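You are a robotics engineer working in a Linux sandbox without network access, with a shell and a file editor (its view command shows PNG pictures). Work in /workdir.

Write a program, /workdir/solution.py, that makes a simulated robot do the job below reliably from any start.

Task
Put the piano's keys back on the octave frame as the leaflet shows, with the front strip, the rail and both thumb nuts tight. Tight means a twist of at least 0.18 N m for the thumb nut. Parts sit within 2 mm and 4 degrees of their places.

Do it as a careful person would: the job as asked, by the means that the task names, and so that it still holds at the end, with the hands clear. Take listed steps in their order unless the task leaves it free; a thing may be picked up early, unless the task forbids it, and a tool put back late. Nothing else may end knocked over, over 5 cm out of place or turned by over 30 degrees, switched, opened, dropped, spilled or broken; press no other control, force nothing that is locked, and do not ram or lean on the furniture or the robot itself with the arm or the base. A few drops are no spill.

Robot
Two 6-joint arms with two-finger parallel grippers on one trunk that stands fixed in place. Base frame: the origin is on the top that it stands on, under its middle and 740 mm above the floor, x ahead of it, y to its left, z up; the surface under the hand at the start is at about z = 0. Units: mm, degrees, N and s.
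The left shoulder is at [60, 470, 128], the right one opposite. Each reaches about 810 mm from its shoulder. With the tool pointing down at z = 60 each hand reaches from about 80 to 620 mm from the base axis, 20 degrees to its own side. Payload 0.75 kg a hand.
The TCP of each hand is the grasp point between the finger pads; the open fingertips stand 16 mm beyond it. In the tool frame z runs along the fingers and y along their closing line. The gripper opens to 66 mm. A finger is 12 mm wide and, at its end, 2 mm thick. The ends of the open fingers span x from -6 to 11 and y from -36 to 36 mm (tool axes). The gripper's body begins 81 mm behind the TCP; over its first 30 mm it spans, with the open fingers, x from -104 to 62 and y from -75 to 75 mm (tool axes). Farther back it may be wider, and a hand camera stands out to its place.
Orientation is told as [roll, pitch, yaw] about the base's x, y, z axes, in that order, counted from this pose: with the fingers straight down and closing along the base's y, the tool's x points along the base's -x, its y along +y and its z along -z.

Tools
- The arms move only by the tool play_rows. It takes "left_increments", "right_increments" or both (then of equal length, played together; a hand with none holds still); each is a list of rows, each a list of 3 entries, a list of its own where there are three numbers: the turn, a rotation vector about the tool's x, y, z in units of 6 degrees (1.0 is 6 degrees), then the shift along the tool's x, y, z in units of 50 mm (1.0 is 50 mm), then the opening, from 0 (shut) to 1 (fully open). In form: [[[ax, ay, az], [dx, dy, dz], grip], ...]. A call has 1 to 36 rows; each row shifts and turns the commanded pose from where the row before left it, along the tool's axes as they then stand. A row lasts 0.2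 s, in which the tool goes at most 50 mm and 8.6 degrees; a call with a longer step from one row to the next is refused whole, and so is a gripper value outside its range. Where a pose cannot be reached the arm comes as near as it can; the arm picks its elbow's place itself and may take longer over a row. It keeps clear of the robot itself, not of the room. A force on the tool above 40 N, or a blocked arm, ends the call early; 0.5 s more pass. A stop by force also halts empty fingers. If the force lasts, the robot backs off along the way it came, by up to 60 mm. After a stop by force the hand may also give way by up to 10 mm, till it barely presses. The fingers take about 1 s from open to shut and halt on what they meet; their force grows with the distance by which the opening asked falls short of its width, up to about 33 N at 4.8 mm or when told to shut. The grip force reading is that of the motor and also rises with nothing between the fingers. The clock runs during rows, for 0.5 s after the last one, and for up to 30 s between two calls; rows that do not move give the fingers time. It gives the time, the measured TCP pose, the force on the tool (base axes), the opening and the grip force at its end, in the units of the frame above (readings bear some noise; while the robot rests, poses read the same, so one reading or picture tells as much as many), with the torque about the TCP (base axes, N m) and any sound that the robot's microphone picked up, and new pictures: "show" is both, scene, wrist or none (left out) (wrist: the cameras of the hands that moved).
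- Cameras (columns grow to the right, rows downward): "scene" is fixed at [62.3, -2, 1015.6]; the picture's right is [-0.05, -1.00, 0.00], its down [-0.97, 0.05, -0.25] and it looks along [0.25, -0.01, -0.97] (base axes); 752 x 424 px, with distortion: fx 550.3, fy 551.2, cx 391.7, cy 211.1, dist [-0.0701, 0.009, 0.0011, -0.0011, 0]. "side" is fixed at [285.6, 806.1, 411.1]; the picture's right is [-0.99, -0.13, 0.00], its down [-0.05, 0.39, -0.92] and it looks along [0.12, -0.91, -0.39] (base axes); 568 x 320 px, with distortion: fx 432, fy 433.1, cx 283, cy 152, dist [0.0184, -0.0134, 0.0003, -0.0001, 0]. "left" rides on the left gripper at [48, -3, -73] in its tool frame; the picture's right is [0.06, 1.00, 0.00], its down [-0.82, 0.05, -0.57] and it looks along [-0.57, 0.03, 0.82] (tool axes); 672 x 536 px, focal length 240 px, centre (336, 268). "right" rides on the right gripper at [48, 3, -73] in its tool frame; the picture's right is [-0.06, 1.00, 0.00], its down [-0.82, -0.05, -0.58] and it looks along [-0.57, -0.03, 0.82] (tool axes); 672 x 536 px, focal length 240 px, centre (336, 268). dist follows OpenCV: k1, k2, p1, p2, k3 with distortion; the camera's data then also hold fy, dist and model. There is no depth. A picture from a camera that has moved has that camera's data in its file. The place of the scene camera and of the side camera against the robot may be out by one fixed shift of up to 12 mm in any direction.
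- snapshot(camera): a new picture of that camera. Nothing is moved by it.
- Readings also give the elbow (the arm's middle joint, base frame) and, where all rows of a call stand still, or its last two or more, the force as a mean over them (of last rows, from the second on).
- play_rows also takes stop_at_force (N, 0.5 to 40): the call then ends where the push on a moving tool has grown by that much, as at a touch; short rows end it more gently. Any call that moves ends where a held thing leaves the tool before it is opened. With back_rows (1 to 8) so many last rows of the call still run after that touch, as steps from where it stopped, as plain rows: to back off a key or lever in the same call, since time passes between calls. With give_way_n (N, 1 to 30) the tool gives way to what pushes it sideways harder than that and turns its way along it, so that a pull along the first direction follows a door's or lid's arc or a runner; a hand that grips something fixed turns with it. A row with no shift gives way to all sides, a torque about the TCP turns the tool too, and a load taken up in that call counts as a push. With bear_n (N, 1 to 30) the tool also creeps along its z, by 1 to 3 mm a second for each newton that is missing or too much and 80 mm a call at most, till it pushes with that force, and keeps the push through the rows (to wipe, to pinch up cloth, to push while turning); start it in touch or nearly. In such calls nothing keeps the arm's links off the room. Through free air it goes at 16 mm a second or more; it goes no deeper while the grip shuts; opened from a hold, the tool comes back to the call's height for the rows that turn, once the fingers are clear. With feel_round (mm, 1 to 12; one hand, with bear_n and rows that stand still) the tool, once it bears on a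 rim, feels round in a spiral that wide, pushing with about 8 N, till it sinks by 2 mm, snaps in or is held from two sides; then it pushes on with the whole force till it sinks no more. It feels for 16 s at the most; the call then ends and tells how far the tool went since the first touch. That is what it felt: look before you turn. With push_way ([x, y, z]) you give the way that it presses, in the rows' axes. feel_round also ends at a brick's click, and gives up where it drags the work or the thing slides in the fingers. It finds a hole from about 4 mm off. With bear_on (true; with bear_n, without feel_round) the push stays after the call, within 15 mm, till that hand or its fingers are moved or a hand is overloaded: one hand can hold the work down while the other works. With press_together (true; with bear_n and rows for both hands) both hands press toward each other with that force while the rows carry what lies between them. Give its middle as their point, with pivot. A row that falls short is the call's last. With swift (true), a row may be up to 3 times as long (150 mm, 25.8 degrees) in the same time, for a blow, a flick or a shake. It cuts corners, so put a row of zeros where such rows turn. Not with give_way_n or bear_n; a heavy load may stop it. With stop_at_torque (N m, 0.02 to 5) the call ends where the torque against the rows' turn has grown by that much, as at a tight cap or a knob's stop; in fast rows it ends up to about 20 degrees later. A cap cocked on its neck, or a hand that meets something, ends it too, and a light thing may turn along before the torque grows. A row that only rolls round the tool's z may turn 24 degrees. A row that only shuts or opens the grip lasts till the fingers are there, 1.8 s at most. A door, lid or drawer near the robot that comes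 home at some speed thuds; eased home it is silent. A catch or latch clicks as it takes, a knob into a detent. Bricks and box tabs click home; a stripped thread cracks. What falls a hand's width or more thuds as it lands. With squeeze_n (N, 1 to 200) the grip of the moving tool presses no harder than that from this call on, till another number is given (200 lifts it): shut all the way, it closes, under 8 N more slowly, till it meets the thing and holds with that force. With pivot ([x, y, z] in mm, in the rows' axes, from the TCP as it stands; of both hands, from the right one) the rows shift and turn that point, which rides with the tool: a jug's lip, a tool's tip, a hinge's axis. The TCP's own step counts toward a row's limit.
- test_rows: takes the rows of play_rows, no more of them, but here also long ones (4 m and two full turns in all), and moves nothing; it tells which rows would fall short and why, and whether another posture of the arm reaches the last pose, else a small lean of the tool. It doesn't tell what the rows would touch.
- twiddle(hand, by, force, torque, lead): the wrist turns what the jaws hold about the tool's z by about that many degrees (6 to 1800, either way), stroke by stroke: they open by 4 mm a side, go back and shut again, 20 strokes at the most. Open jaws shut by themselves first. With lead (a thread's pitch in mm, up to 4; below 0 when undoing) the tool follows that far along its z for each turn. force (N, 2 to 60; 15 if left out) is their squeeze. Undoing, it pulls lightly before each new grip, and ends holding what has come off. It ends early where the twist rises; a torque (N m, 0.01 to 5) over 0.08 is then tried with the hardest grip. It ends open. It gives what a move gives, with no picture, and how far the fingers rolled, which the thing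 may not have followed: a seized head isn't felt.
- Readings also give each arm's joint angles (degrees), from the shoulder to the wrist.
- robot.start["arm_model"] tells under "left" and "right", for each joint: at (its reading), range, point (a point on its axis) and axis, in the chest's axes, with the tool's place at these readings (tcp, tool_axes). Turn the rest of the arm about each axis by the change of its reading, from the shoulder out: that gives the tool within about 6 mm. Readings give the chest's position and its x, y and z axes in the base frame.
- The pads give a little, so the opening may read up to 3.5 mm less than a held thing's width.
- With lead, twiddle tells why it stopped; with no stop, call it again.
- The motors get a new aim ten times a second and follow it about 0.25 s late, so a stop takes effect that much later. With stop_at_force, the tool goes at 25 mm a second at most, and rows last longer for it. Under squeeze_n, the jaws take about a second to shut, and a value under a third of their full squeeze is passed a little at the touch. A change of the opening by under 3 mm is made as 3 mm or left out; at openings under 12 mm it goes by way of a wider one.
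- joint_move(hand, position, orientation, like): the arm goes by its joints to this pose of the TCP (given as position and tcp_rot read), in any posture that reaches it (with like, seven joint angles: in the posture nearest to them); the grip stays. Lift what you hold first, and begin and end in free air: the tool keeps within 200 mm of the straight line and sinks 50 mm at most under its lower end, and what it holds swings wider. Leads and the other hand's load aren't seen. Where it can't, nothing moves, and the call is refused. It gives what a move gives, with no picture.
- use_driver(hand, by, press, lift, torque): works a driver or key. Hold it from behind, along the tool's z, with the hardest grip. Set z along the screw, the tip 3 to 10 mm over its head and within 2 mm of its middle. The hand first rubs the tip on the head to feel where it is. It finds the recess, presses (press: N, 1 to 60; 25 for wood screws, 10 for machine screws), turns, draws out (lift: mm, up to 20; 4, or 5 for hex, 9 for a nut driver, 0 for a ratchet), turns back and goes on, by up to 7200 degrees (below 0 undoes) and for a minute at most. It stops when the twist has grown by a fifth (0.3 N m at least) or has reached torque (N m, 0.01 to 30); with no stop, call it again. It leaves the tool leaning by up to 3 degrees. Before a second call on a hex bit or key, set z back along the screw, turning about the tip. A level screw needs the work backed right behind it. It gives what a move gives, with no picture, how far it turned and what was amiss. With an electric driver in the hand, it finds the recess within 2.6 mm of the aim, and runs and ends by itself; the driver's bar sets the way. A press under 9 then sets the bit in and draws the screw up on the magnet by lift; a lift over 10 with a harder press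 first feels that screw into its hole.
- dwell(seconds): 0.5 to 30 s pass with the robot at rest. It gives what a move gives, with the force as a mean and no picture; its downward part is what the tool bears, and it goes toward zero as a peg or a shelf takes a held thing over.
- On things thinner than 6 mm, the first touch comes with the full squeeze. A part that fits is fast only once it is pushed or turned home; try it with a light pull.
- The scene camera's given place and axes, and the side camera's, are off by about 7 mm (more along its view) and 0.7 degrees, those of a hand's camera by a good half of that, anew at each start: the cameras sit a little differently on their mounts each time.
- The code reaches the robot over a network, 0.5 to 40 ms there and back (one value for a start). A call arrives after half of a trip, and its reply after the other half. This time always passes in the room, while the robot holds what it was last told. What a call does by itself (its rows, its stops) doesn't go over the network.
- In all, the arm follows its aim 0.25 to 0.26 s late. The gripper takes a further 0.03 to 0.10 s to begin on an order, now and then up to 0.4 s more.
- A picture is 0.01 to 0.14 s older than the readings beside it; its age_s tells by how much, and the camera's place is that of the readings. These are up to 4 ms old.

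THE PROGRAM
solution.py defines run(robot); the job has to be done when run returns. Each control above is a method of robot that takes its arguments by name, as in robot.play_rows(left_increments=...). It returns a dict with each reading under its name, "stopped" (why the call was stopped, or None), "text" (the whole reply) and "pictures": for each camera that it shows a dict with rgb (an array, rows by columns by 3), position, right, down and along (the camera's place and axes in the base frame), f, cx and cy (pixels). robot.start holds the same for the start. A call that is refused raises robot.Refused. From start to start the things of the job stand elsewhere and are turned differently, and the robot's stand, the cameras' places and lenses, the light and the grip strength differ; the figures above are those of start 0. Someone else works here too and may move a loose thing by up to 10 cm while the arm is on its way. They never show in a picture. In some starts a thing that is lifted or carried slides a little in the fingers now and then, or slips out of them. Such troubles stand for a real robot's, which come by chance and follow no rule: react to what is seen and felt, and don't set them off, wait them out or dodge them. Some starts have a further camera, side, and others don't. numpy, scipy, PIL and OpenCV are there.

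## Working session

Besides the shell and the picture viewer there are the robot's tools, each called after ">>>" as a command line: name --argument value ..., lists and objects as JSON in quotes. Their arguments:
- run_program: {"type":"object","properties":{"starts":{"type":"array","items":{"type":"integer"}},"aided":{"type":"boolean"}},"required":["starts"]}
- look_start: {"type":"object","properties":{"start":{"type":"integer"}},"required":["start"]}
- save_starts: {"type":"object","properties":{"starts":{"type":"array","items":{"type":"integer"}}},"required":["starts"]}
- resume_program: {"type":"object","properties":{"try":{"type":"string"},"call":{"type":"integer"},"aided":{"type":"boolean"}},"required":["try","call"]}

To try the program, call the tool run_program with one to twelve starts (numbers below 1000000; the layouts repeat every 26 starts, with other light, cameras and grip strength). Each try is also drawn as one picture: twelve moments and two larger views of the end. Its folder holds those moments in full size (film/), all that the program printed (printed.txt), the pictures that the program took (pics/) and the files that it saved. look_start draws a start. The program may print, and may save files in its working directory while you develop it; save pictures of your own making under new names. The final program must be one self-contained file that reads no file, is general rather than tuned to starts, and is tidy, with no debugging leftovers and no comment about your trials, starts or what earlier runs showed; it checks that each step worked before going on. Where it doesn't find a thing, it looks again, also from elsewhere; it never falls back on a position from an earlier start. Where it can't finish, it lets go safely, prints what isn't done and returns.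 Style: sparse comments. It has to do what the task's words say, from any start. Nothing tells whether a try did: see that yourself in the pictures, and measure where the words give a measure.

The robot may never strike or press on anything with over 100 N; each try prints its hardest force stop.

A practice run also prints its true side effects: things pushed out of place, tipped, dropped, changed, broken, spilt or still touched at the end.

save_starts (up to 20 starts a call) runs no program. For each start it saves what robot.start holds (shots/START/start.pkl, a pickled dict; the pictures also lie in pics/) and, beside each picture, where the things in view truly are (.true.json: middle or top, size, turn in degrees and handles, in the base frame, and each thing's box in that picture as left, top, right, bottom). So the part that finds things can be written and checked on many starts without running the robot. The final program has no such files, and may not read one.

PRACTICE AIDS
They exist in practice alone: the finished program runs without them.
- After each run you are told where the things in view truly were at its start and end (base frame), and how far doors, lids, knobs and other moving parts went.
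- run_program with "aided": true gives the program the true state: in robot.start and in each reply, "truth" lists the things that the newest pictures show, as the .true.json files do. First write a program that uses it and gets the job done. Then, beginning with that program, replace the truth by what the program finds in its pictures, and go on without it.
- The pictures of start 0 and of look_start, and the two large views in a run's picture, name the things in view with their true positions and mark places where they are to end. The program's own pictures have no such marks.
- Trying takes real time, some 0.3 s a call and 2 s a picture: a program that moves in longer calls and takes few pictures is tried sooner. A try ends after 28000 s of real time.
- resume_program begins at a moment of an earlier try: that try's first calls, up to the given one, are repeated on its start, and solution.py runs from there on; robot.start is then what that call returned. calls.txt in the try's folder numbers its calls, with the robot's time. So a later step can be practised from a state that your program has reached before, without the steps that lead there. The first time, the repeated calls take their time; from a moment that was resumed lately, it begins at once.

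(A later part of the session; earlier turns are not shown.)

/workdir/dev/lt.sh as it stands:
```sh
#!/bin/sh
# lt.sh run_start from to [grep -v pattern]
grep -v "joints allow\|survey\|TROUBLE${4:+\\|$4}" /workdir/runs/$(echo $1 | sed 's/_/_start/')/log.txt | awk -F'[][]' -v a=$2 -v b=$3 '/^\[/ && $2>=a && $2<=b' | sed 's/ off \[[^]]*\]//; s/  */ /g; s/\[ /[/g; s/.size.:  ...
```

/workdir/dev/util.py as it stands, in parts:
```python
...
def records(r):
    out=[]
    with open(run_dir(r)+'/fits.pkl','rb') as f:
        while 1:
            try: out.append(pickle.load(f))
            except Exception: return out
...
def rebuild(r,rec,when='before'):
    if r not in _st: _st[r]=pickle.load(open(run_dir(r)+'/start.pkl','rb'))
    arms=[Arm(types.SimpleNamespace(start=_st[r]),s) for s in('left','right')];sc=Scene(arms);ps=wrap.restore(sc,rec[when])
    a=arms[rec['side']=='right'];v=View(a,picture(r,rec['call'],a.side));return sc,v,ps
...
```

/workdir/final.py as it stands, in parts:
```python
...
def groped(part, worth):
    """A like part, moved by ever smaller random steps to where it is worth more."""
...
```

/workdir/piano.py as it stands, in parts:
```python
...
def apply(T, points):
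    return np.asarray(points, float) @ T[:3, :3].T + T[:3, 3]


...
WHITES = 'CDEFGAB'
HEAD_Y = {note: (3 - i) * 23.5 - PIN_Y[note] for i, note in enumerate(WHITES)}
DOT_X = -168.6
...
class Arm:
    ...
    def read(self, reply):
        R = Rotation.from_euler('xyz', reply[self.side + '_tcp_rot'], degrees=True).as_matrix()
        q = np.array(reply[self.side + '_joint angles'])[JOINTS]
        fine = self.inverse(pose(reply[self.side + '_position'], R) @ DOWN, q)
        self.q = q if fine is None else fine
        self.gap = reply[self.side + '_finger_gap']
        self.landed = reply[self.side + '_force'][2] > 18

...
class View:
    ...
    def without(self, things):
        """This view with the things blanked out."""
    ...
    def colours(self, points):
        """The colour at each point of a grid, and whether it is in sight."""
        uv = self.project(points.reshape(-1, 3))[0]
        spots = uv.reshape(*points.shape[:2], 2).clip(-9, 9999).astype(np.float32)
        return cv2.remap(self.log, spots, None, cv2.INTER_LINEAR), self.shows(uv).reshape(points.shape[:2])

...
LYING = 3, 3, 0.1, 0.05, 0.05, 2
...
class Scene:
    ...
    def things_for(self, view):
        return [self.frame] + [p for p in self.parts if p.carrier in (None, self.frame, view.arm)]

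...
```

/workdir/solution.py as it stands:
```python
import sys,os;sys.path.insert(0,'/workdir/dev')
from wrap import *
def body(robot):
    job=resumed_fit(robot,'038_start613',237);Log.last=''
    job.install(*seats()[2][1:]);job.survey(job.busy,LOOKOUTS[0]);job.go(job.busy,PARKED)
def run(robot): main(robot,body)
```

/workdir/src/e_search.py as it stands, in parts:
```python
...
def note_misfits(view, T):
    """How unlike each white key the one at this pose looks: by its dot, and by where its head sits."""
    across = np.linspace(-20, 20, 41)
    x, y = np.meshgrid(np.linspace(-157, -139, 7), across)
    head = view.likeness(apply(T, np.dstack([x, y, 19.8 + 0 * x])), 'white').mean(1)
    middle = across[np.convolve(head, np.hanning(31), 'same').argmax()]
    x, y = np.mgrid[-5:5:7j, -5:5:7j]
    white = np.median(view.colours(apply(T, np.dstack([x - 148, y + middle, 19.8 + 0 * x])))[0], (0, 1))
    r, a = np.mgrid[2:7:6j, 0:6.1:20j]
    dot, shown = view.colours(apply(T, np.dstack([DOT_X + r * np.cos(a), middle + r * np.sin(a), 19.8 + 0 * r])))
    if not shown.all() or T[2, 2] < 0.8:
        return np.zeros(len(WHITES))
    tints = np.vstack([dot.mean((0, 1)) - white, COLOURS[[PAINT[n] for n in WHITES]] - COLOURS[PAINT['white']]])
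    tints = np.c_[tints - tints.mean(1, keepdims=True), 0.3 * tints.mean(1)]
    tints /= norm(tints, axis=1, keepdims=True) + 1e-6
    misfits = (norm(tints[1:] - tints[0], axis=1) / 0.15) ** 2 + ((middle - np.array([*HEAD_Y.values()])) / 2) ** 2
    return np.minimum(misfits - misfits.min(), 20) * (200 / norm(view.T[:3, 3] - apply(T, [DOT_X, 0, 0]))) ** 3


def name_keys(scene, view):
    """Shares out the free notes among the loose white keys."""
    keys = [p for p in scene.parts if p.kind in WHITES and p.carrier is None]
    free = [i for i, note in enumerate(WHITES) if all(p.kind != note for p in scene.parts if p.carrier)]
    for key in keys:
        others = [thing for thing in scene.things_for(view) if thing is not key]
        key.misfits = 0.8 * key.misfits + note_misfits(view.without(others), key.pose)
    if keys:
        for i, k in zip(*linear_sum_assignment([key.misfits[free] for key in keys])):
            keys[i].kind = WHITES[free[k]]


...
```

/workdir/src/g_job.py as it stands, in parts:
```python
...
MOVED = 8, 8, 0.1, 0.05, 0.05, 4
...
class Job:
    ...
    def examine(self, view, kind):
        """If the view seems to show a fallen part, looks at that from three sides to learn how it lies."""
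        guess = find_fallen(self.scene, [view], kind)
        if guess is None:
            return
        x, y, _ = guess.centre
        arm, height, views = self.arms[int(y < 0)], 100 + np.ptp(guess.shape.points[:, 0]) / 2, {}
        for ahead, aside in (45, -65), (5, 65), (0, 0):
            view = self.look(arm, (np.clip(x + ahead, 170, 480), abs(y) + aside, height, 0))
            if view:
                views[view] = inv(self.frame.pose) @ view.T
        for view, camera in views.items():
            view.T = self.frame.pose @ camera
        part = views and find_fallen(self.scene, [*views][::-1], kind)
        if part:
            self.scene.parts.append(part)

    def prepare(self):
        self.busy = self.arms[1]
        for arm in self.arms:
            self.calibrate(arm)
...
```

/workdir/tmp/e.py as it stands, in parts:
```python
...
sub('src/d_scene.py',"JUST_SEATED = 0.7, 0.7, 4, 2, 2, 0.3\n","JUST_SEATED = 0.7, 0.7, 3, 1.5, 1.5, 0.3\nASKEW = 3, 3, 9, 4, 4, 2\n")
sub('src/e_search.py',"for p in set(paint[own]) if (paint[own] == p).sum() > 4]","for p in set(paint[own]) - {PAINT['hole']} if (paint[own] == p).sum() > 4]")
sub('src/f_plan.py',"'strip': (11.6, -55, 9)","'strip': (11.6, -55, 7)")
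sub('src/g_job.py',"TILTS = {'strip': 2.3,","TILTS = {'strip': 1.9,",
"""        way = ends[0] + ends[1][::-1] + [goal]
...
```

>>> resume_program --try "038_start613" --call 237

```text
start 613: the program ran to its end; ended at 915 s after 158 calls; force stops 0; side effects: none; picture: runs/039_start613/film.png
truly, at the start (base frame, mm): octave frame middle [300.0, 20.0, 48.0], turned -89.0 degrees; red-dot key middle [312.0, 336.0, 22.0], turned -89.0 degrees; black piano key middle [324.0, -237.0, 28.0], turned -89.0 degrees; orange-dot key middle [321.0, -139.0, 22.0], turned -89.0 degrees; black piano key middle [324.0, -279.0, 28.0], turned -89.0 degrees; yellow-dot key middle [314.0, 236.0, 22.0], turned -89.0 degrees; green-dot key middle [322.0, -189.0, 22.0], turned -89.0 degrees; black piano key middle [325.0, -321.0, 28.0], turned -89.0 degrees; blue-dot key middle [311.0, 386.0, 22.0], turned -89.0 degrees; black piano key middle [442.0, -221.0, 28.0], turned 1.0 degrees; purple-dot key middle [315.0, 186.0, 22.0], turned -89.0 degrees; black piano key middle [484.0, -220.0, 28.0], turned 1.0 degrees; pink-dot key middle [313.0, 286.0, 22.0], turned -89.0 degrees; front strip middle [463.0, 288.0, 25.0], turned -89.0 degrees; key rail middle [468.0, 24.0, 19.0], turned -89.0 degrees; thumb nut middle [177.0, 324.0, 21.0], turned 68.0 degrees
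truly, at the end (base frame, mm): octave frame middle [300.0, 19.0, 48.0], turned -89.0 degrees; red-dot key middle [306.0, 90.0, 46.0], turned -89.0 degrees; black piano key middle [324.0, -237.0, 28.0], turned -89.0 degrees; orange-dot key middle [307.0, 66.0, 46.0], turned -89.0 degrees; black piano key middle [324.0, -279.0, 28.0], turned -89.0 degrees; yellow-dot key middle [308.0, 43.0, 46.0], turned -89.0 degrees; green-dot key middle [323.0, -187.0, 22.0], turned -89.0 degrees; black piano key middle [325.0, -321.0, 28.0], turned -89.0 degrees; blue-dot key middle [311.0, 386.0, 22.0], turned -89.0 degrees; black piano key middle [442.0, -221.0, 28.0], turned 1.0 degrees; purple-dot key middle [349.0, 184.0, 22.0], turned -103.0 degrees; black piano key middle [484.0, -220.0, 28.0], turned 1.0 degrees; pink-dot key middle [311.0, 300.0, 22.0], turned -79.0 degrees; front strip middle [463.0, 288.0, 25.0], turned -89.0 degrees; key rail middle [468.0, 24.0, 19.0], turned -89.0 degrees; thumb nut middle [177.0, 324.0, 21.0], turned 68.0 degrees
|E Up<239:it is another key>pLLL<287:the right arm 0]>dsp<299:it is not where it was>sUpMPs<308:there is no room for the fingers>UpMPs<315:there is no room for the fingers>sEUpMPs<330:there is no room for the fingers>UpOdspLcs calls 395 t 915 real 557
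```

```bash
cd /workdir && export OMP_NUM_THREADS=1; sh dev/lt.sh 039_613 237 335 | grep -v "^\[[0-9]*\] m0" | cut -c1-130 | awk 'NR<22 || NR>44'; cat tmp/ff3_0.txt | tail -n +18 | cut -c1-150; cat tmp/ff3_1.txt | cut -c1-150
```

```text
[237] install E t=0
[237] turn_upright E t=0
[237] pick left E t=0
[239] fit l fr 0.85 E 0.97 [271 153.8 90.4]
[239] pick right E t=599
[242] fit r fr 0.74 E 0.62 [315.3 -184.4 89.1]
[244] fit r fr 0.76 E 0.67 [315.6 -183.5 61.9]
[246] fit r fr 0.00 E 0.70 [316.3 -184.3 36.5]
[247] lower right E (0, 0) t=612
[249] fit r fr 0.87 E 0.82 hand [-96 -0.1 9.1] [0 -0.6 -0] [301.7 43.6 110.1]
[251] fit r fr 0.85 E 0.85 hand [-95.9 -0.1 9.1] [0 -0.7 0] [299.9 38.6 90.5]
[251] E [29.2 29.3 29.2] [-1.9 -1.8 -1.9 -0.7] [0 0 0] 0 
[253] fit r fr 0.86 E 0.84 hand [-96 -0.1 9.2] [0 -0.7 0] [300.4 38.2 92.6]
[253] E [31.6 31 31.1] [-1.2 -1.4 -1.2 -1.6] [0.6 1.1 -2.2] 0 
[255] fit r fr 0.84 E 0.84 hand [-96 -0.1 9.2] [0 -0.7 0] [302 40.1 90.8]
[255] E [30.4 28.5 28.6] [0.8 1 0.8 0.8] [-0.4 0.2 -2.6] 0 
[257] fit r fr 0.84 E 0.85 hand [-96 -0.1 9.2] [0 -0.7 0] [301.9 39.9 88.8]
[257] E [28.4 26.5 26.7] [0.7 0.8 0.7 0.7] [-0.7 -0.4 -1.6] 0 
[259] fit r fr 0.85 E 0.84 hand [-96 -0.1 9.2] [-0 -0.7 0] [301 38 88.7]
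[259] E [27.9 26.8 26.9] [-0.3 -1.3 -0.3 -1.4] [-0.5 1.2 -1.4] 0 
[261] fit r fr 0.85 E 0.84 hand [-96.1 -0.1 9.2] [-0 -0.7 0.1] [301.1 38 89.1]
[285] fit r fr 0.83 E 0.88 hand [-96.2 -0.1 9.1] [0 -6.7 -0.1] [303.4 38.3 81.2]
[285] E [25 16.3 17] [1.4 -1 1.6 -0.4] [-2.5 -1 -7.9] 0 
[287] fit r fr 0.80 E 0.87 hand [-96.2 -0.1 9.1] [0 -6.9 -0.1] [304.2 38.6 73.5]
[287] E [17.6 8.1 8.9] [2.2 -0.5 2.5 -0.1] [-3.5 -1.5 -8.8] 0 
[287] lower right E (1.2, 0) t=650
[287] put_down right E t=650
[289] fit r fr 0.53 E 0.73 hand [-96.7 -0 9.6] [0.1 -6.3 -0.4] [313.2 -190.8 70.6]
[289] fit r fr 0.55 E 0.74 hand [-96.9 -0 9.8] [0.1 -6.4 -0.4] [313.2 -191 70.7]
[291] fit r fr 0.97 E 0.77 hand [-96.7 -0 9.6] [0 -6.3 -0.4] [316.4 -185.9 44]
[296] fit r fr 0.90 [281.3 -126.9 300.5]
[296] pick left E t=666
[299] fit l fr 0.00 E 0.57 [306.8 383.4 89.3]
[299] fit l fr 0.00 E 0.57 [306.8 383.4 89.3]
[301] fit l fr 0.93 [283.9 388.7 240.4]
[301] turn_upright E t=677
[301] pick left E t=677
[303] fit l fr 0.89 E 0.98 [270.5 150.2 99.4]
[303] make_room E t=682
[304] push left A t=690
[308] fit l fr 0.97 [314.2 180.6 219.2]
[308] turn_upright E t=701
[308] pick left E t=701
[310] fit l fr 0.87 E 0.98 [268.8 150.3 91.8]
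[310] make_room E t=707
[311] push left E t=712
[315] fit l fr 0.98 [296.9 152 218.2]
[317] fit l fr 0.97 [275.6 150.9 238.4]
[317] FALLEN E 1 -> E [316.1 159.6 25.8] r 89 p 1 y -7 20s
[319] fit l fr 0.93 [363.6 94.9 198.6]
[321] fit l fr 0.96 [322 223.7 199.6]
[323] fit l fr 0.98 [315.4 158.2 200.7]
[323] FALLEN E 3 -> E [317.4 159.7 23] r 90 p 0 y -7 33s
[323] turn_upright E t=760
[323] pick left E t=760
[325] fit l fr 0.76 E 0.98 [290 161.6 89.2]
[325] make_room E t=792
[326] push left A t=797
[330] fit l fr 0.96 [332.5 183.7 220.2]
[330] turn_upright E t=810
[330] pick left E t=810
[332] fit l fr 0.78 E 0.99 [288.8 163 91.9]
[334] fit l fr 0.75 E 0.98 [289.6 162.5 62.2]
607 361_3 B OK m0.95 e0.90 3756 [262, 168, 20] r-91 p4 | m0.95 e0.90 3758 [262, 168, 20] r-91 p4* | ([266, 168, 20], 90) 35s
607 635_3 black OK m0.74 e0.39 1975 [327, -111, 57] r122 p2* | m0.75 e0.39 1974 [327, -111, 57] r123 p2 | ([332, -110, 58], 123) 38s
607 80_3 D OK m1.00 e0.55 2449 [307, 28, 47] r-0 p0* | m1.00 e0.55 2447 [307, 28, 47] r-0 p0 | ([311, 29, 46], 0) 34s
607 888_3 rail OK m0.63 e0.49 3416 [321, -9, 75] r-3 p-0* | m0.63 e0.49 3414 [321, -9, 75] r-3 p-0 | ([328, -2, 75], 0) 40s
609 139_3 E OK m0.98 e0.78 3323 [305, 215, 20] r-90 p4 | m0.98 e0.78 3323 [305, 215, 20] r-90 p4* | ([306, 214, 20], 90) 34s
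609 259_3 G OK m0.97 e0.81 3339 [320, 118, 22] r-90 p1* | m0.96 e0.81 3295 [320, 118, 22] r-90 p1 | ([322, 117, 22], 90) 34s
609 570_3 black OK m0.91 e0.60 3976 [346, -54, 66] r-99 p-3* | m0.90 e0.60 3940 [346, -54, 66] r-99 p-3 | ([348, -55, 67], 102) 42s
609 73_3 D OK m1.00 e0.85 3391 [261, -200, 22] r1 p0* | m1.00 e0.85 3391 [261, -200, 22] r1 p0 | ([266, -202, 22], 0) 31s
609 92_3 D OK m0.97 e0.52 2247 [293, 24, 46] r0 p0* | m0.97 e0.52 2246 [293, 24, 46] r0 p0 | ([296, 22, 46], 0) 33s
611 255_3 G OK m0.83 e0.56 2804 [285, 14, 70] r136 p3* | m0.81 e0.56 2743 [285, 14, 70] r136 p4 | ([281, 20, 70], 133) 36s
611 399_3 A OK m1.00 e0.58 2546 [271, -28, 46] r-0 p0* | m1.00 e0.58 2543 [271, -28, 46] r-0 p0 | ([265, -21, 46], 0) 33s
611 594_3 black OK m0.38 e0.33 275 [254, -59, 39] r1 p-2 | m0.92 e0.50 1778 [250, -68, 69] r0 p-37* | ([245, -63, 70], 37) 35s
611 671_3 black OK m0.24 e0.30 220 [229, -80, 55] r-13 p-1 | m0.85 e0.56 1529 [227, -78, 62] r-13 p-28* | ([222, -73, 62], 31) 32s
611 697_3 black OK m0.33 e0.36 430 [226, -76, 62] r-11 p-8 | m0.84 e0.58 1790 [227, -78, 61] r-14 p-29* | ([222, -73, 62], 31) 33s
613 201_3 E OK m0.99 e0.87 3807 [296, 255, 23] r90 p-0* | m0.99 e0.87 3799 [296, 255, 23] r90 p-0 | ([294, 254, 23], 90) 33s
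613 235_3 E OK m0.97 e0.83 3393 [298, 153, 23] r90 p-0* | m0.97 e0.83 3393 [298, 153, 23] r90 p-0 | ([296, 151, 23], 90) 33s
615 118_3 D OK m1.00 e0.53 2284 [291, 29, 46] r0 p0* | m1.00 e0.53 2283 [291, 29, 46] r0 p0 | ([295, 29, 46], 0) 35s
615 68_3 D OK m0.75 e0.66 2399 [298, 193, 22] r-0 p0* | m0.75 e0.66 2381 [298, 193, 22] r-1 p0 | ([295, 29, 46], 0) 34s
615 82_3 D OK m0.74 e0.66 2334 [298, 193, 22] r-1 p0* | m0.74 e0.66 2323 [298, 193, 22] r-1 p0 | ([295, 29, 46], 0) 33s
530 384_3 black OK m0.97 e0.69 3020 [425, -184, 18] r-90 p0* | m0.97 e0.69 3017 [425, -184, 18] r-90 p0 | [] 32s
533 262_3 nut OK m0.72 e0.72 801 [106, -2, 13] r88 p-0* | m0.70 e0.72 779 [106, -2, 13] r88 p2 | [] 14s
562 255_3 G -- m0.91 e0.21 50 [284, 59, 46] r-1 p0 | m0.71 e0.21 45 [276, 60, 45] r-1 p-0 | [] 29s
570 59_3 D OK m1.00 e0.82 3338 [247, -149, 22] r0 p-0* | m1.00 e0.82 3336 [247, -149, 22] r0 p-0 | [] 30s
574 682_3 nut OK m0.80 e0.71 798 [141, 18, 13] r89 p-0 | m0.82 e0.71 820 [141, 17, 13] r89 p-1* | [] 15s
578 58_3 C OK m0.94 e0.64 2544 [331, 324, 24] r-90 p1* | m0.94 e0.64 2543 [331, 324, 24] r-90 p1 | [] 33s
601 109_3 D OK m1.00 e0.84 3277 [276, -131, 22] r0 p0* | m1.00 e0.84 3275 [276, -131, 22] r0 p0 | ([281, -132, 22], 0) 32s
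601 37_3 C OK m0.92 e0.85 3601 [326, 330, 25] r-90 p-0* | m0.91 e0.85 3588 [326, 330, 25] r-90 p-0 | ([335, 328, 23], 90) 34s
603 162_3 D OK m0.98 e0.75 3411 [306, -130, 33] r106 p8* | m0.98 e0.75 3396 [306, -130, 33] r107 p8 | ([311, -131, 33], 104) 36s
603 620_3 black OK m0.97 e0.86 3426 [480, -255, 18] r91 p-0* | m0.96 e0.86 3417 [480, -255, 18] r91 p-0 | ([483, -255, 18], 90) 33s
603 906_3 rail OK m0.87 e0.71 4712 [379, 0, 68] r15 p-0* | m0.86 e0.71 4667 [379, 0, 68] r-15 p0 | ([384, -2, 69], 159) 33s
605 441_3 B -- m0.96 e0.77 777 [319, 286, 24] r0 p-1 | m0.96 e0.77 781 [319, 286, 23] r1 p-1 | ([324, 286, 22], 0) 30s
605 588_3 black OK m0.93 e0.75 2066 [354, -167, 36] r0 p-6 | m0.94 e0.76 2084 [354, -167, 36] r0 p-6* | ([360, -167, 35], 6) 33s
605 807_3 black OK m0.88 e0.50 2696 [310, -68, 57] r-55 p-14* | m0.87 e0.50 2694 [309, -68, 57] r-56 p-14 | ([314, -69, 58], 55) 36s
605 835_3 black OK m0.86 e0.51 2734 [310, -69, 57] r-55 p-13 | m0.86 e0.51 2741 [310, -69, 57] r-55 p-14* | ([314, -69, 58], 55) 36s
605 863_3 black OK m0.87 e0.53 2763 [309, -69, 57] r-55 p-14* | m0.87 e0.52 2762 [309, -69, 57] r-55 p-14 | ([314, -69, 58], 55) 36s
607 280_3 A OK m0.99 e0.86 4403 [109, 13, 10] r-89 p3* | m0.86 e0.84 3690 [109, 14, 12] r87 p-5 | ([114, 14, 9], 90) 35s
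607 460_3 black OK m0.83 e0.38 1105 [193, 25, 53] r0 p-9 | m0.84 e0.38 1122 [192, 24, 54] r0 p-9* | ([196, 24, 53], 9) 33s
607 651_3 black OK m1.00 e0.69 2771 [328, -115, 51] r-179 p-8 | m1.00 e0.69 2772 [328, -115, 51] r-179 p-8* | ([332, -114, 52], 172) 35s
607 822_3 rail OK m0.91 e0.67 6086 [364, -20, 78] r10 p7* | m0.90 e0.67 6079 [364, -20, 78] r10 p7 | ([368, -20, 77], 8) 36s
607 946_3 rail OK m0.67 e0.48 3394 [321, -9, 75] r3 p0 | m0.67 e0.48 3398 [321, -9, 75] r-3 p-0* | ([328, -2, 75], 0) 38s
609 245_3 G OK m0.98 e0.79 3213 [298, 123, 22] r-91 p1* | m0.97 e0.79 3195 [298, 123, 22] r-91 p2 | ([299, 121, 22], 90) 33s
609 402_3 B OK m0.99 e0.85 3737 [286, 254, 19] r-90 p4 | m0.99 e0.85 3738 [286, 254, 19] r-90 p4* | ([287, 252, 20], 90) 31s
609 620_3 black OK m0.94 e0.65 3038 [131, 44, 6] r-93 p0* | m0.93 e0.65 3018 [131, 45, 6] r-94 p0 | ([132, 42, 6], 90) 33s
609 744_3 black OK m0.98 e0.78 3880 [314, -267, 19] r-92 p0 | m0.99 e0.78 3881 [314, -267, 19] r-92 p0* | ([318, -269, 18], 90) 33s
611 211_3 G OK m0.89 e0.85 3285 [321, 298, 22] r-89 p2 | m0.91 e0.85 3330 [321, 298, 22] r-89 p2* | ([314, 306, 22], 90) 33s
611 275_3 G OK m0.84 e0.65 2536 [287, 13, 69] r-178 p3* | m0.60 e0.52 1530 [236, 20, 62] r-81 p-3 | ([281, 20, 70], 177) 33s
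611 463_3 B OK m0.98 e0.84 3120 [320, 277, 22] r-0 p0 | m0.98 e0.84 3124 [320, 277, 22] r-0 p0* | ([311, 285, 22], 0) 31s
611 628_3 black OK m0.45 e0.36 314 [230, -71, 43] r-14 p-3 | m0.79 e0.58 1740 [227, -78, 62] r-13 p-29* | ([222, -73, 62], 31) 34s
611 679_3 black OK m0.35 e0.27 417 [224, -80, 75] r-11 p-6 | m0.79 e0.58 1775 [227, -78, 62] r-13 p-28* | ([222, -73, 62], 31) 35s
611 715_3 black OK m0.34 e0.37 457 [227, -79, 57] r-9 p-5 | m0.81 e0.60 1918 [227, -78, 61] r-14 p-29* | ([222, -73, 62], 31) 35s
613 219_3 E OK m0.83 e0.46 2078 [300, 152, 36] r123 p6* | m0.84 e0.46 2075 [300, 152, 36] r124 p6 | ([298, 150, 36], 124) 34s
615 100_3 D OK m0.75 e0.68 2436 [298, 193, 22] r-0 p0* | m0.75 e0.67 2423 [298, 193, 22] r-1 p0 | ([295, 29, 46], 0) 33s
615 372_3 B OK m0.99 e0.85 3027 [293, 188, 21] r-179 p-1 | m0.99 e0.85 3027 [293, 188, 20] r-180 p-1* | ([297, 188, 22], 180) 32s
615 810_3 nut OK m0.92 e0.80 1410 [184, 3, 61] r-0 p-1* | m0.90 e0.80 1380 [184, 3, 61] r0 p-1 | ([176, 279, 21], 0) 17s
```

```bash
cd /workdir && export OMP_NUM_THREADS=1; python - <<'P'
f='src/e_search.py';s=open(f).read()
s=s.replace('''    if not shown.all() or T[2, 2] < 0.8:''','''    if shown.mean() < 0.6 or T[2, 2] < 0.8:''')
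s=s.replace('''np.vstack([dot.mean((0, 1)) - white,''','''np.vstack([dot[shown].mean(0) - white,''')
s=s.replace('''        key.misfits = 0.8 * key.misfits + note_misfits(view.without(others), key.pose)
''','''        misfits = note_misfits(view.without(others), key.pose)
        if misfits.any():
            key.misfits = 0.8 * key.misfits + misfits
''')
open(f,'w').write(s)
f='src/g_job.py';s=open(f).read()
s=s.replace('''            self.scene.parts.append(part)

    def prepare''','''            self.scene.parts.append(part)
            for view in views:
                name_keys(self.scene, view)

    def prepare''')
open(f,'w').write(s)
P
./build.sh; cat > dev/t24.py <<'P'
from util import *
import collections
tot=collections.Counter()
for d in sorted(glob.glob('/workdir/runs/03[46]_*'))[int(sys.argv[1])::2]:
    r=d.split('/')[-1].replace('_start','_')
    try: R=records(r)
    except Exception: continue
    for rec in R:
        if rec['call']>330 or not rec['free'] or list(rec['free'].values())[0] not in (MOVED,LYING): continue
        i=list(rec['free'])[0]
        if rec['after']['parts'][i][0] not in WHITES or rec['match'].get(i,0)<.6: continue
        sc,v,ps=rebuild(r,rec,'after');first=list(rec['free'].values())[0]==MOVED
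        for key in [p for p in sc.parts if p.kind in WHITES and p.carrier is None]:
            w=v.without([t for t in sc.things_for(v) if t is not key]);m=note_misfits(w,key.pose)
            r_,a=np.mgrid[2:7:6j,0:6.1:20j];sh=w.colours(apply(key.pose,np.dstack([DOT_X+r_*np.cos(a),HEAD_Y[key.kind]+r_*np.sin(a),19.8+0*r_])))[1].mean()
            res='none' if not m.any() else 'ok' if WHITES[m.argmin()]==key.kind else 'WRONG'
            tot['target' if key is ps[i] else 'other',first,'full' if sh==1 else 'part',res]+=1
            if res=='WRONG': print(r,rec['call'],key.kind,key is ps[i],round(sh,2),m.round(1))
for k,n in sorted(tot.items()): print(k,n)
P
for i in 0 1; do python dev/t24.py $i > tmp/t24_$i.txt 2>&1 & done; wait; cat tmp/t24_?.txt
```

```text
036_562 66 B False 0.0 [0.00 1.60 2.60 2.60 2.60 2.60 2.60]
036_585 72 G False 0.93 [0.00 1.50 1.50 1.50 1.50 1.50 1.50]
036_585 74 G False 1.0 [1.60 1.60 1.60 1.60 1.60 1.50 0.00]
('other', False, 'full', 'WRONG') 1
('other', False, 'full', 'ok') 8
('other', False, 'part', 'WRONG') 2
('other', False, 'part', 'none') 274
('other', False, 'part', 'ok') 5
('other', True, 'full', 'ok') 13
('other', True, 'part', 'none') 125
('other', True, 'part', 'ok') 7
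('target', False, 'full', 'ok') 10
('target', False, 'part', 'none') 88
('target', False, 'part', 'ok') 8
('target', True, 'full', 'ok') 15
('target', True, 'part', 'none') 25
('target', True, 'part', 'ok') 13
036_582 66 F False 0.0 [38.50 38.50 26.40 38.50  0.00  5.30 18.10]
036_588 64 B False 0.23 [0.00 2.50 2.50 2.50 2.50 2.50 2.50]
('other', False, 'full', 'ok') 7
('other', False, 'part', 'WRONG') 2
('other', False, 'part', 'none') 254
('other', False, 'part', 'ok') 6
('other', True, 'full', 'ok') 13
('other', True, 'part', 'none') 111
('other', True, 'part', 'ok') 11
('target', False, 'full', 'ok') 9
('target', False, 'part', 'none') 76
('target', False, 'part', 'ok') 6
('target', True, 'full', 'ok') 11
('target', True, 'part', 'none') 24
('target', True, 'part', 'ok') 11
```

```bash
cd /workdir && export OMP_NUM_THREADS=1; python - <<'P'
f='src/e_search.py';s=open(f).read()
s=s.replace('''    middle = across[np.convolve(head, np.hanning(31), 'same').argmax()]
''','''    head = np.convolve(head, np.hanning(31) / 15, 'same')
    middle = across[head.argmax()]
''')
s=s.replace('''    if shown.mean() < 0.6 or T[2, 2] < 0.8:''','''    if shown.mean() < 0.6 or head.max() < 0.4 or T[2, 2] < 0.8:''')
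open(f,'w').write(s)
P
./build.sh; for i in 0 1; do python dev/t24.py $i > tmp/t24_$i.txt 2>&1 & done; wait; cat tmp/t24_?.txt; python dev/det2.py 036_568 036_562 036_582 > tmp/d0.txt & python dev/det2.py 038_605 038_601 036_570  > tmp/d1.txt; wait; cat tmp/d0.txt tmp/d1.txt
```

```text
('other', False, 'full', 'none') 1
('other', False, 'full', 'ok') 8
('other', False, 'part', 'none') 276
('other', False, 'part', 'ok') 5
('other', True, 'full', 'none') 1
('other', True, 'full', 'ok') 12
('other', True, 'part', 'none') 125
('other', True, 'part', 'ok') 7
('target', False, 'full', 'ok') 10
('target', False, 'part', 'none') 88
('target', False, 'part', 'ok') 8
('target', True, 'full', 'ok') 15
('target', True, 'part', 'none') 25
('target', True, 'part', 'ok') 13
('other', False, 'full', 'none') 1
('other', False, 'full', 'ok') 6
('other', False, 'part', 'none') 256
('other', False, 'part', 'ok') 6
('other', True, 'full', 'none') 3
('other', True, 'full', 'ok') 10
('other', True, 'part', 'none') 111
('other', True, 'part', 'ok') 11
('target', False, 'full', 'ok') 9
('target', False, 'part', 'none') 76
('target', False, 'part', 'ok') 6
('target', True, 'full', 'ok') 11
('target', True, 'part', 'none') 24
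('target', True, 'part', 'ok') 11
036_568
036_562
036_582 5: -rail13;
black/ok 18 nut/ok 13 rail/miss 1 rail/ok 3 strip/ok 5 white/ok 37 time 4.6
038_605
038_601
036_570
black/ok 13 nut/ok 12 rail/ok 3 strip/ok 6 white/ok 43 time 4.6
```

```bash
cd /workdir && export OMP_NUM_THREADS=1; awk 'length>120{print FILENAME": "FNR": "length}' final.py; python - <<'P'
import re,ast,collections
s=open('final.py').read();t=ast.parse(s)
names=collections.Counter(re.findall(r'[A-Za-z_]\w*',s))
defs=[n.name for n in ast.walk(t) if isinstance(n,(ast.FunctionDef,ast.ClassDef))]+[x.id for n in t.body if isinstance(n,ast.Assign) for tt in n.targets for x in ast.walk(tt) if isinstance(x,ast.Name)]
print('unused',[d for d in defs if names[d]<2])
for f in ast.walk(t):
    if isinstance(f,ast.FunctionDef):
        st={n.id for n in ast.walk(f) if isinstance(n,ast.Name) and isinstance(n.ctx,ast.Store)}|{a.arg for a in f.args.args}
        ld={n.id for n in ast.walk(f) if isinstance(n,ast.Name) and isinstance(n.ctx,ast.Load)}
        u=st-ld-{'_','self'}
        if u: print(f.name,u)
attrs=collections.Counter(n.attr for n in ast.walk(t) if isinstance(n,ast.Attribute) and isinstance(n.ctx,ast.Load))
print({n.attr for n in ast.walk(t) if isinstance(n,ast.Attribute) and isinstance(n.ctx,ast.Store) and not attrs[n.attr]})
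P
python -m pyflakes final.py 2>&1 | head; grep -n "#" final.py | grep -v "'[A-G]#'" | cut -c1-140; grep -n "note\b" final.py | head -30; grep -n -B1 -A1 -Pzo "\n\n\n\n" final.py | head; wc final.py
```

```text
unused ['run']
set()
python3.13: No module named pyflakes
26:# ---------------------------------------------------------------- poses
75:# ---------------------------------------------------------------- the things
77:# Colour, and how much its hue and its lightness vary.
107:# Gloss and shade can turn the contrast of these edges either way.
110:# Edges between dark paints are often lost, so they say less about a match.
127:        # Points with low lots are used first, so short edges get more than their share.
187:# Frame coordinates: x to the back, y to the left, z from the table.
243:        self.place = place      # its pose in the base, or in its carrier
244:        self.carrier = None     # an arm or the frame
245:        self.home = None        # where it last lay flat
246:        self.misfits = np.zeros(len(WHITES))    # how unlike each white key it has looked
266:# ---------------------------------------------------------------- the arms
300:        self.barred = []    # postures that the robot would not take
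303:        self.tints = []     # the colour cast of its camera, as seen in each picture
305:        # Each joint stops short of its aim by a sag, and by a dead band against its way.
354:        # Close to the arm's own foot the hand fits only with its narrow side to it.
463:# ---------------------------------------------------------------- pictures
465:# The outline of a finger as its camera sees it: (x, y beyond the pad, z) in the tool's axes.
592:        # Edges that alone tell of some direction count for more.
657:# ---------------------------------------------------------------- the model of the scene
659:# How far a part may be from where it is believed: shifts and turns in its carrier's axes.
684:        self.false_finds = []       # where a part was not as it seemed
685:        self.enough = GOOD_MATCH    # the least match that counts
686:        # Covariance of both arms' joint offsets and of the whole layout's x, y and heading.
727:        # An edge is blurred by a thin face beside it, and by what the nut's chamfer mirrors.
829:# ---------------------------------------------------------------- finding things
1122:# ---------------------------------------------------------------- grips and plans
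1124:CARRY = 100.0       # how high a carried part's underside, or an empty hand's tips, travel
1129:# Where a part is held: its width there, the place along it, and how deep the fingertips reach.
1136:    keys = [(f'key {note}', 'black' if '#' in note else note, shift(BACK_PINS_X, PIN_Y[note], FELT_TOP))
1297:# ---------------------------------------------------------------- the job
1299:# Where the left hand looks from: x, y, z and pitch. The right hand's places mirror these.
1304:THREAD = 5.8     # how high over its seat a nut's thread takes
1309:# The strip and the rail go in with the end under the camera first.
1334:    # ---- moving
1358:    # ---- looking
1471:    # ---- handling
1655:        # Without the aim beyond the dead band, the fingertips do not creep down onto the rail.
194:HEAD_Y = {note: (3 - i) * 23.5 - PIN_Y[note] for i, note in enumerate(WHITES)}
212:def white_shape(note):
214:    y, w = HEAD_Y[note], 6.6 if note in 'CDE' else 6.3
220:                 [(0, 0, 2.25, 18, 18.22, 'hole', 'hole'), (DOT_X, y, 8.3, 19.6, 19.82, note, note)])
223:SHAPES = {note: white_shape(note) for note in WHITES}
915:    free = [i for i, note in enumerate(WHITES) if all(p.kind != note for p in scene.parts if p.carrier)]
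1130:HOLDS = {**{note: (13, -95, 12) for note in WHITES}, 'F': (13, -95, 7), 'black': (10, -80, 9),
1136:    keys = [(f'key {note}', 'black' if '#' in note else note, shift(BACK_PINS_X, PIN_Y[note], FELT_TOP))
1137:            for note in sorted(NOTES, key=len)]
 1763 11048 87053 final.py
```

```bash
cd /workdir && grep -l Traceback runs/0[23]*/log.txt runs/0[23]*/printed.txt 2>/dev/null | head; cp final.py solution.py; cp -r src tmp/src_0420; python -c "import solution; print('ok')"
```

```text
runs/020_start10/log.txt
runs/020_start3/log.txt
runs/021_start26/log.txt
runs/021_start27/log.txt
runs/021_start29/log.txt
runs/021_start39/log.txt
runs/022_start55/log.txt
runs/022_start62/log.txt
runs/022_start65/log.txt
ok
```

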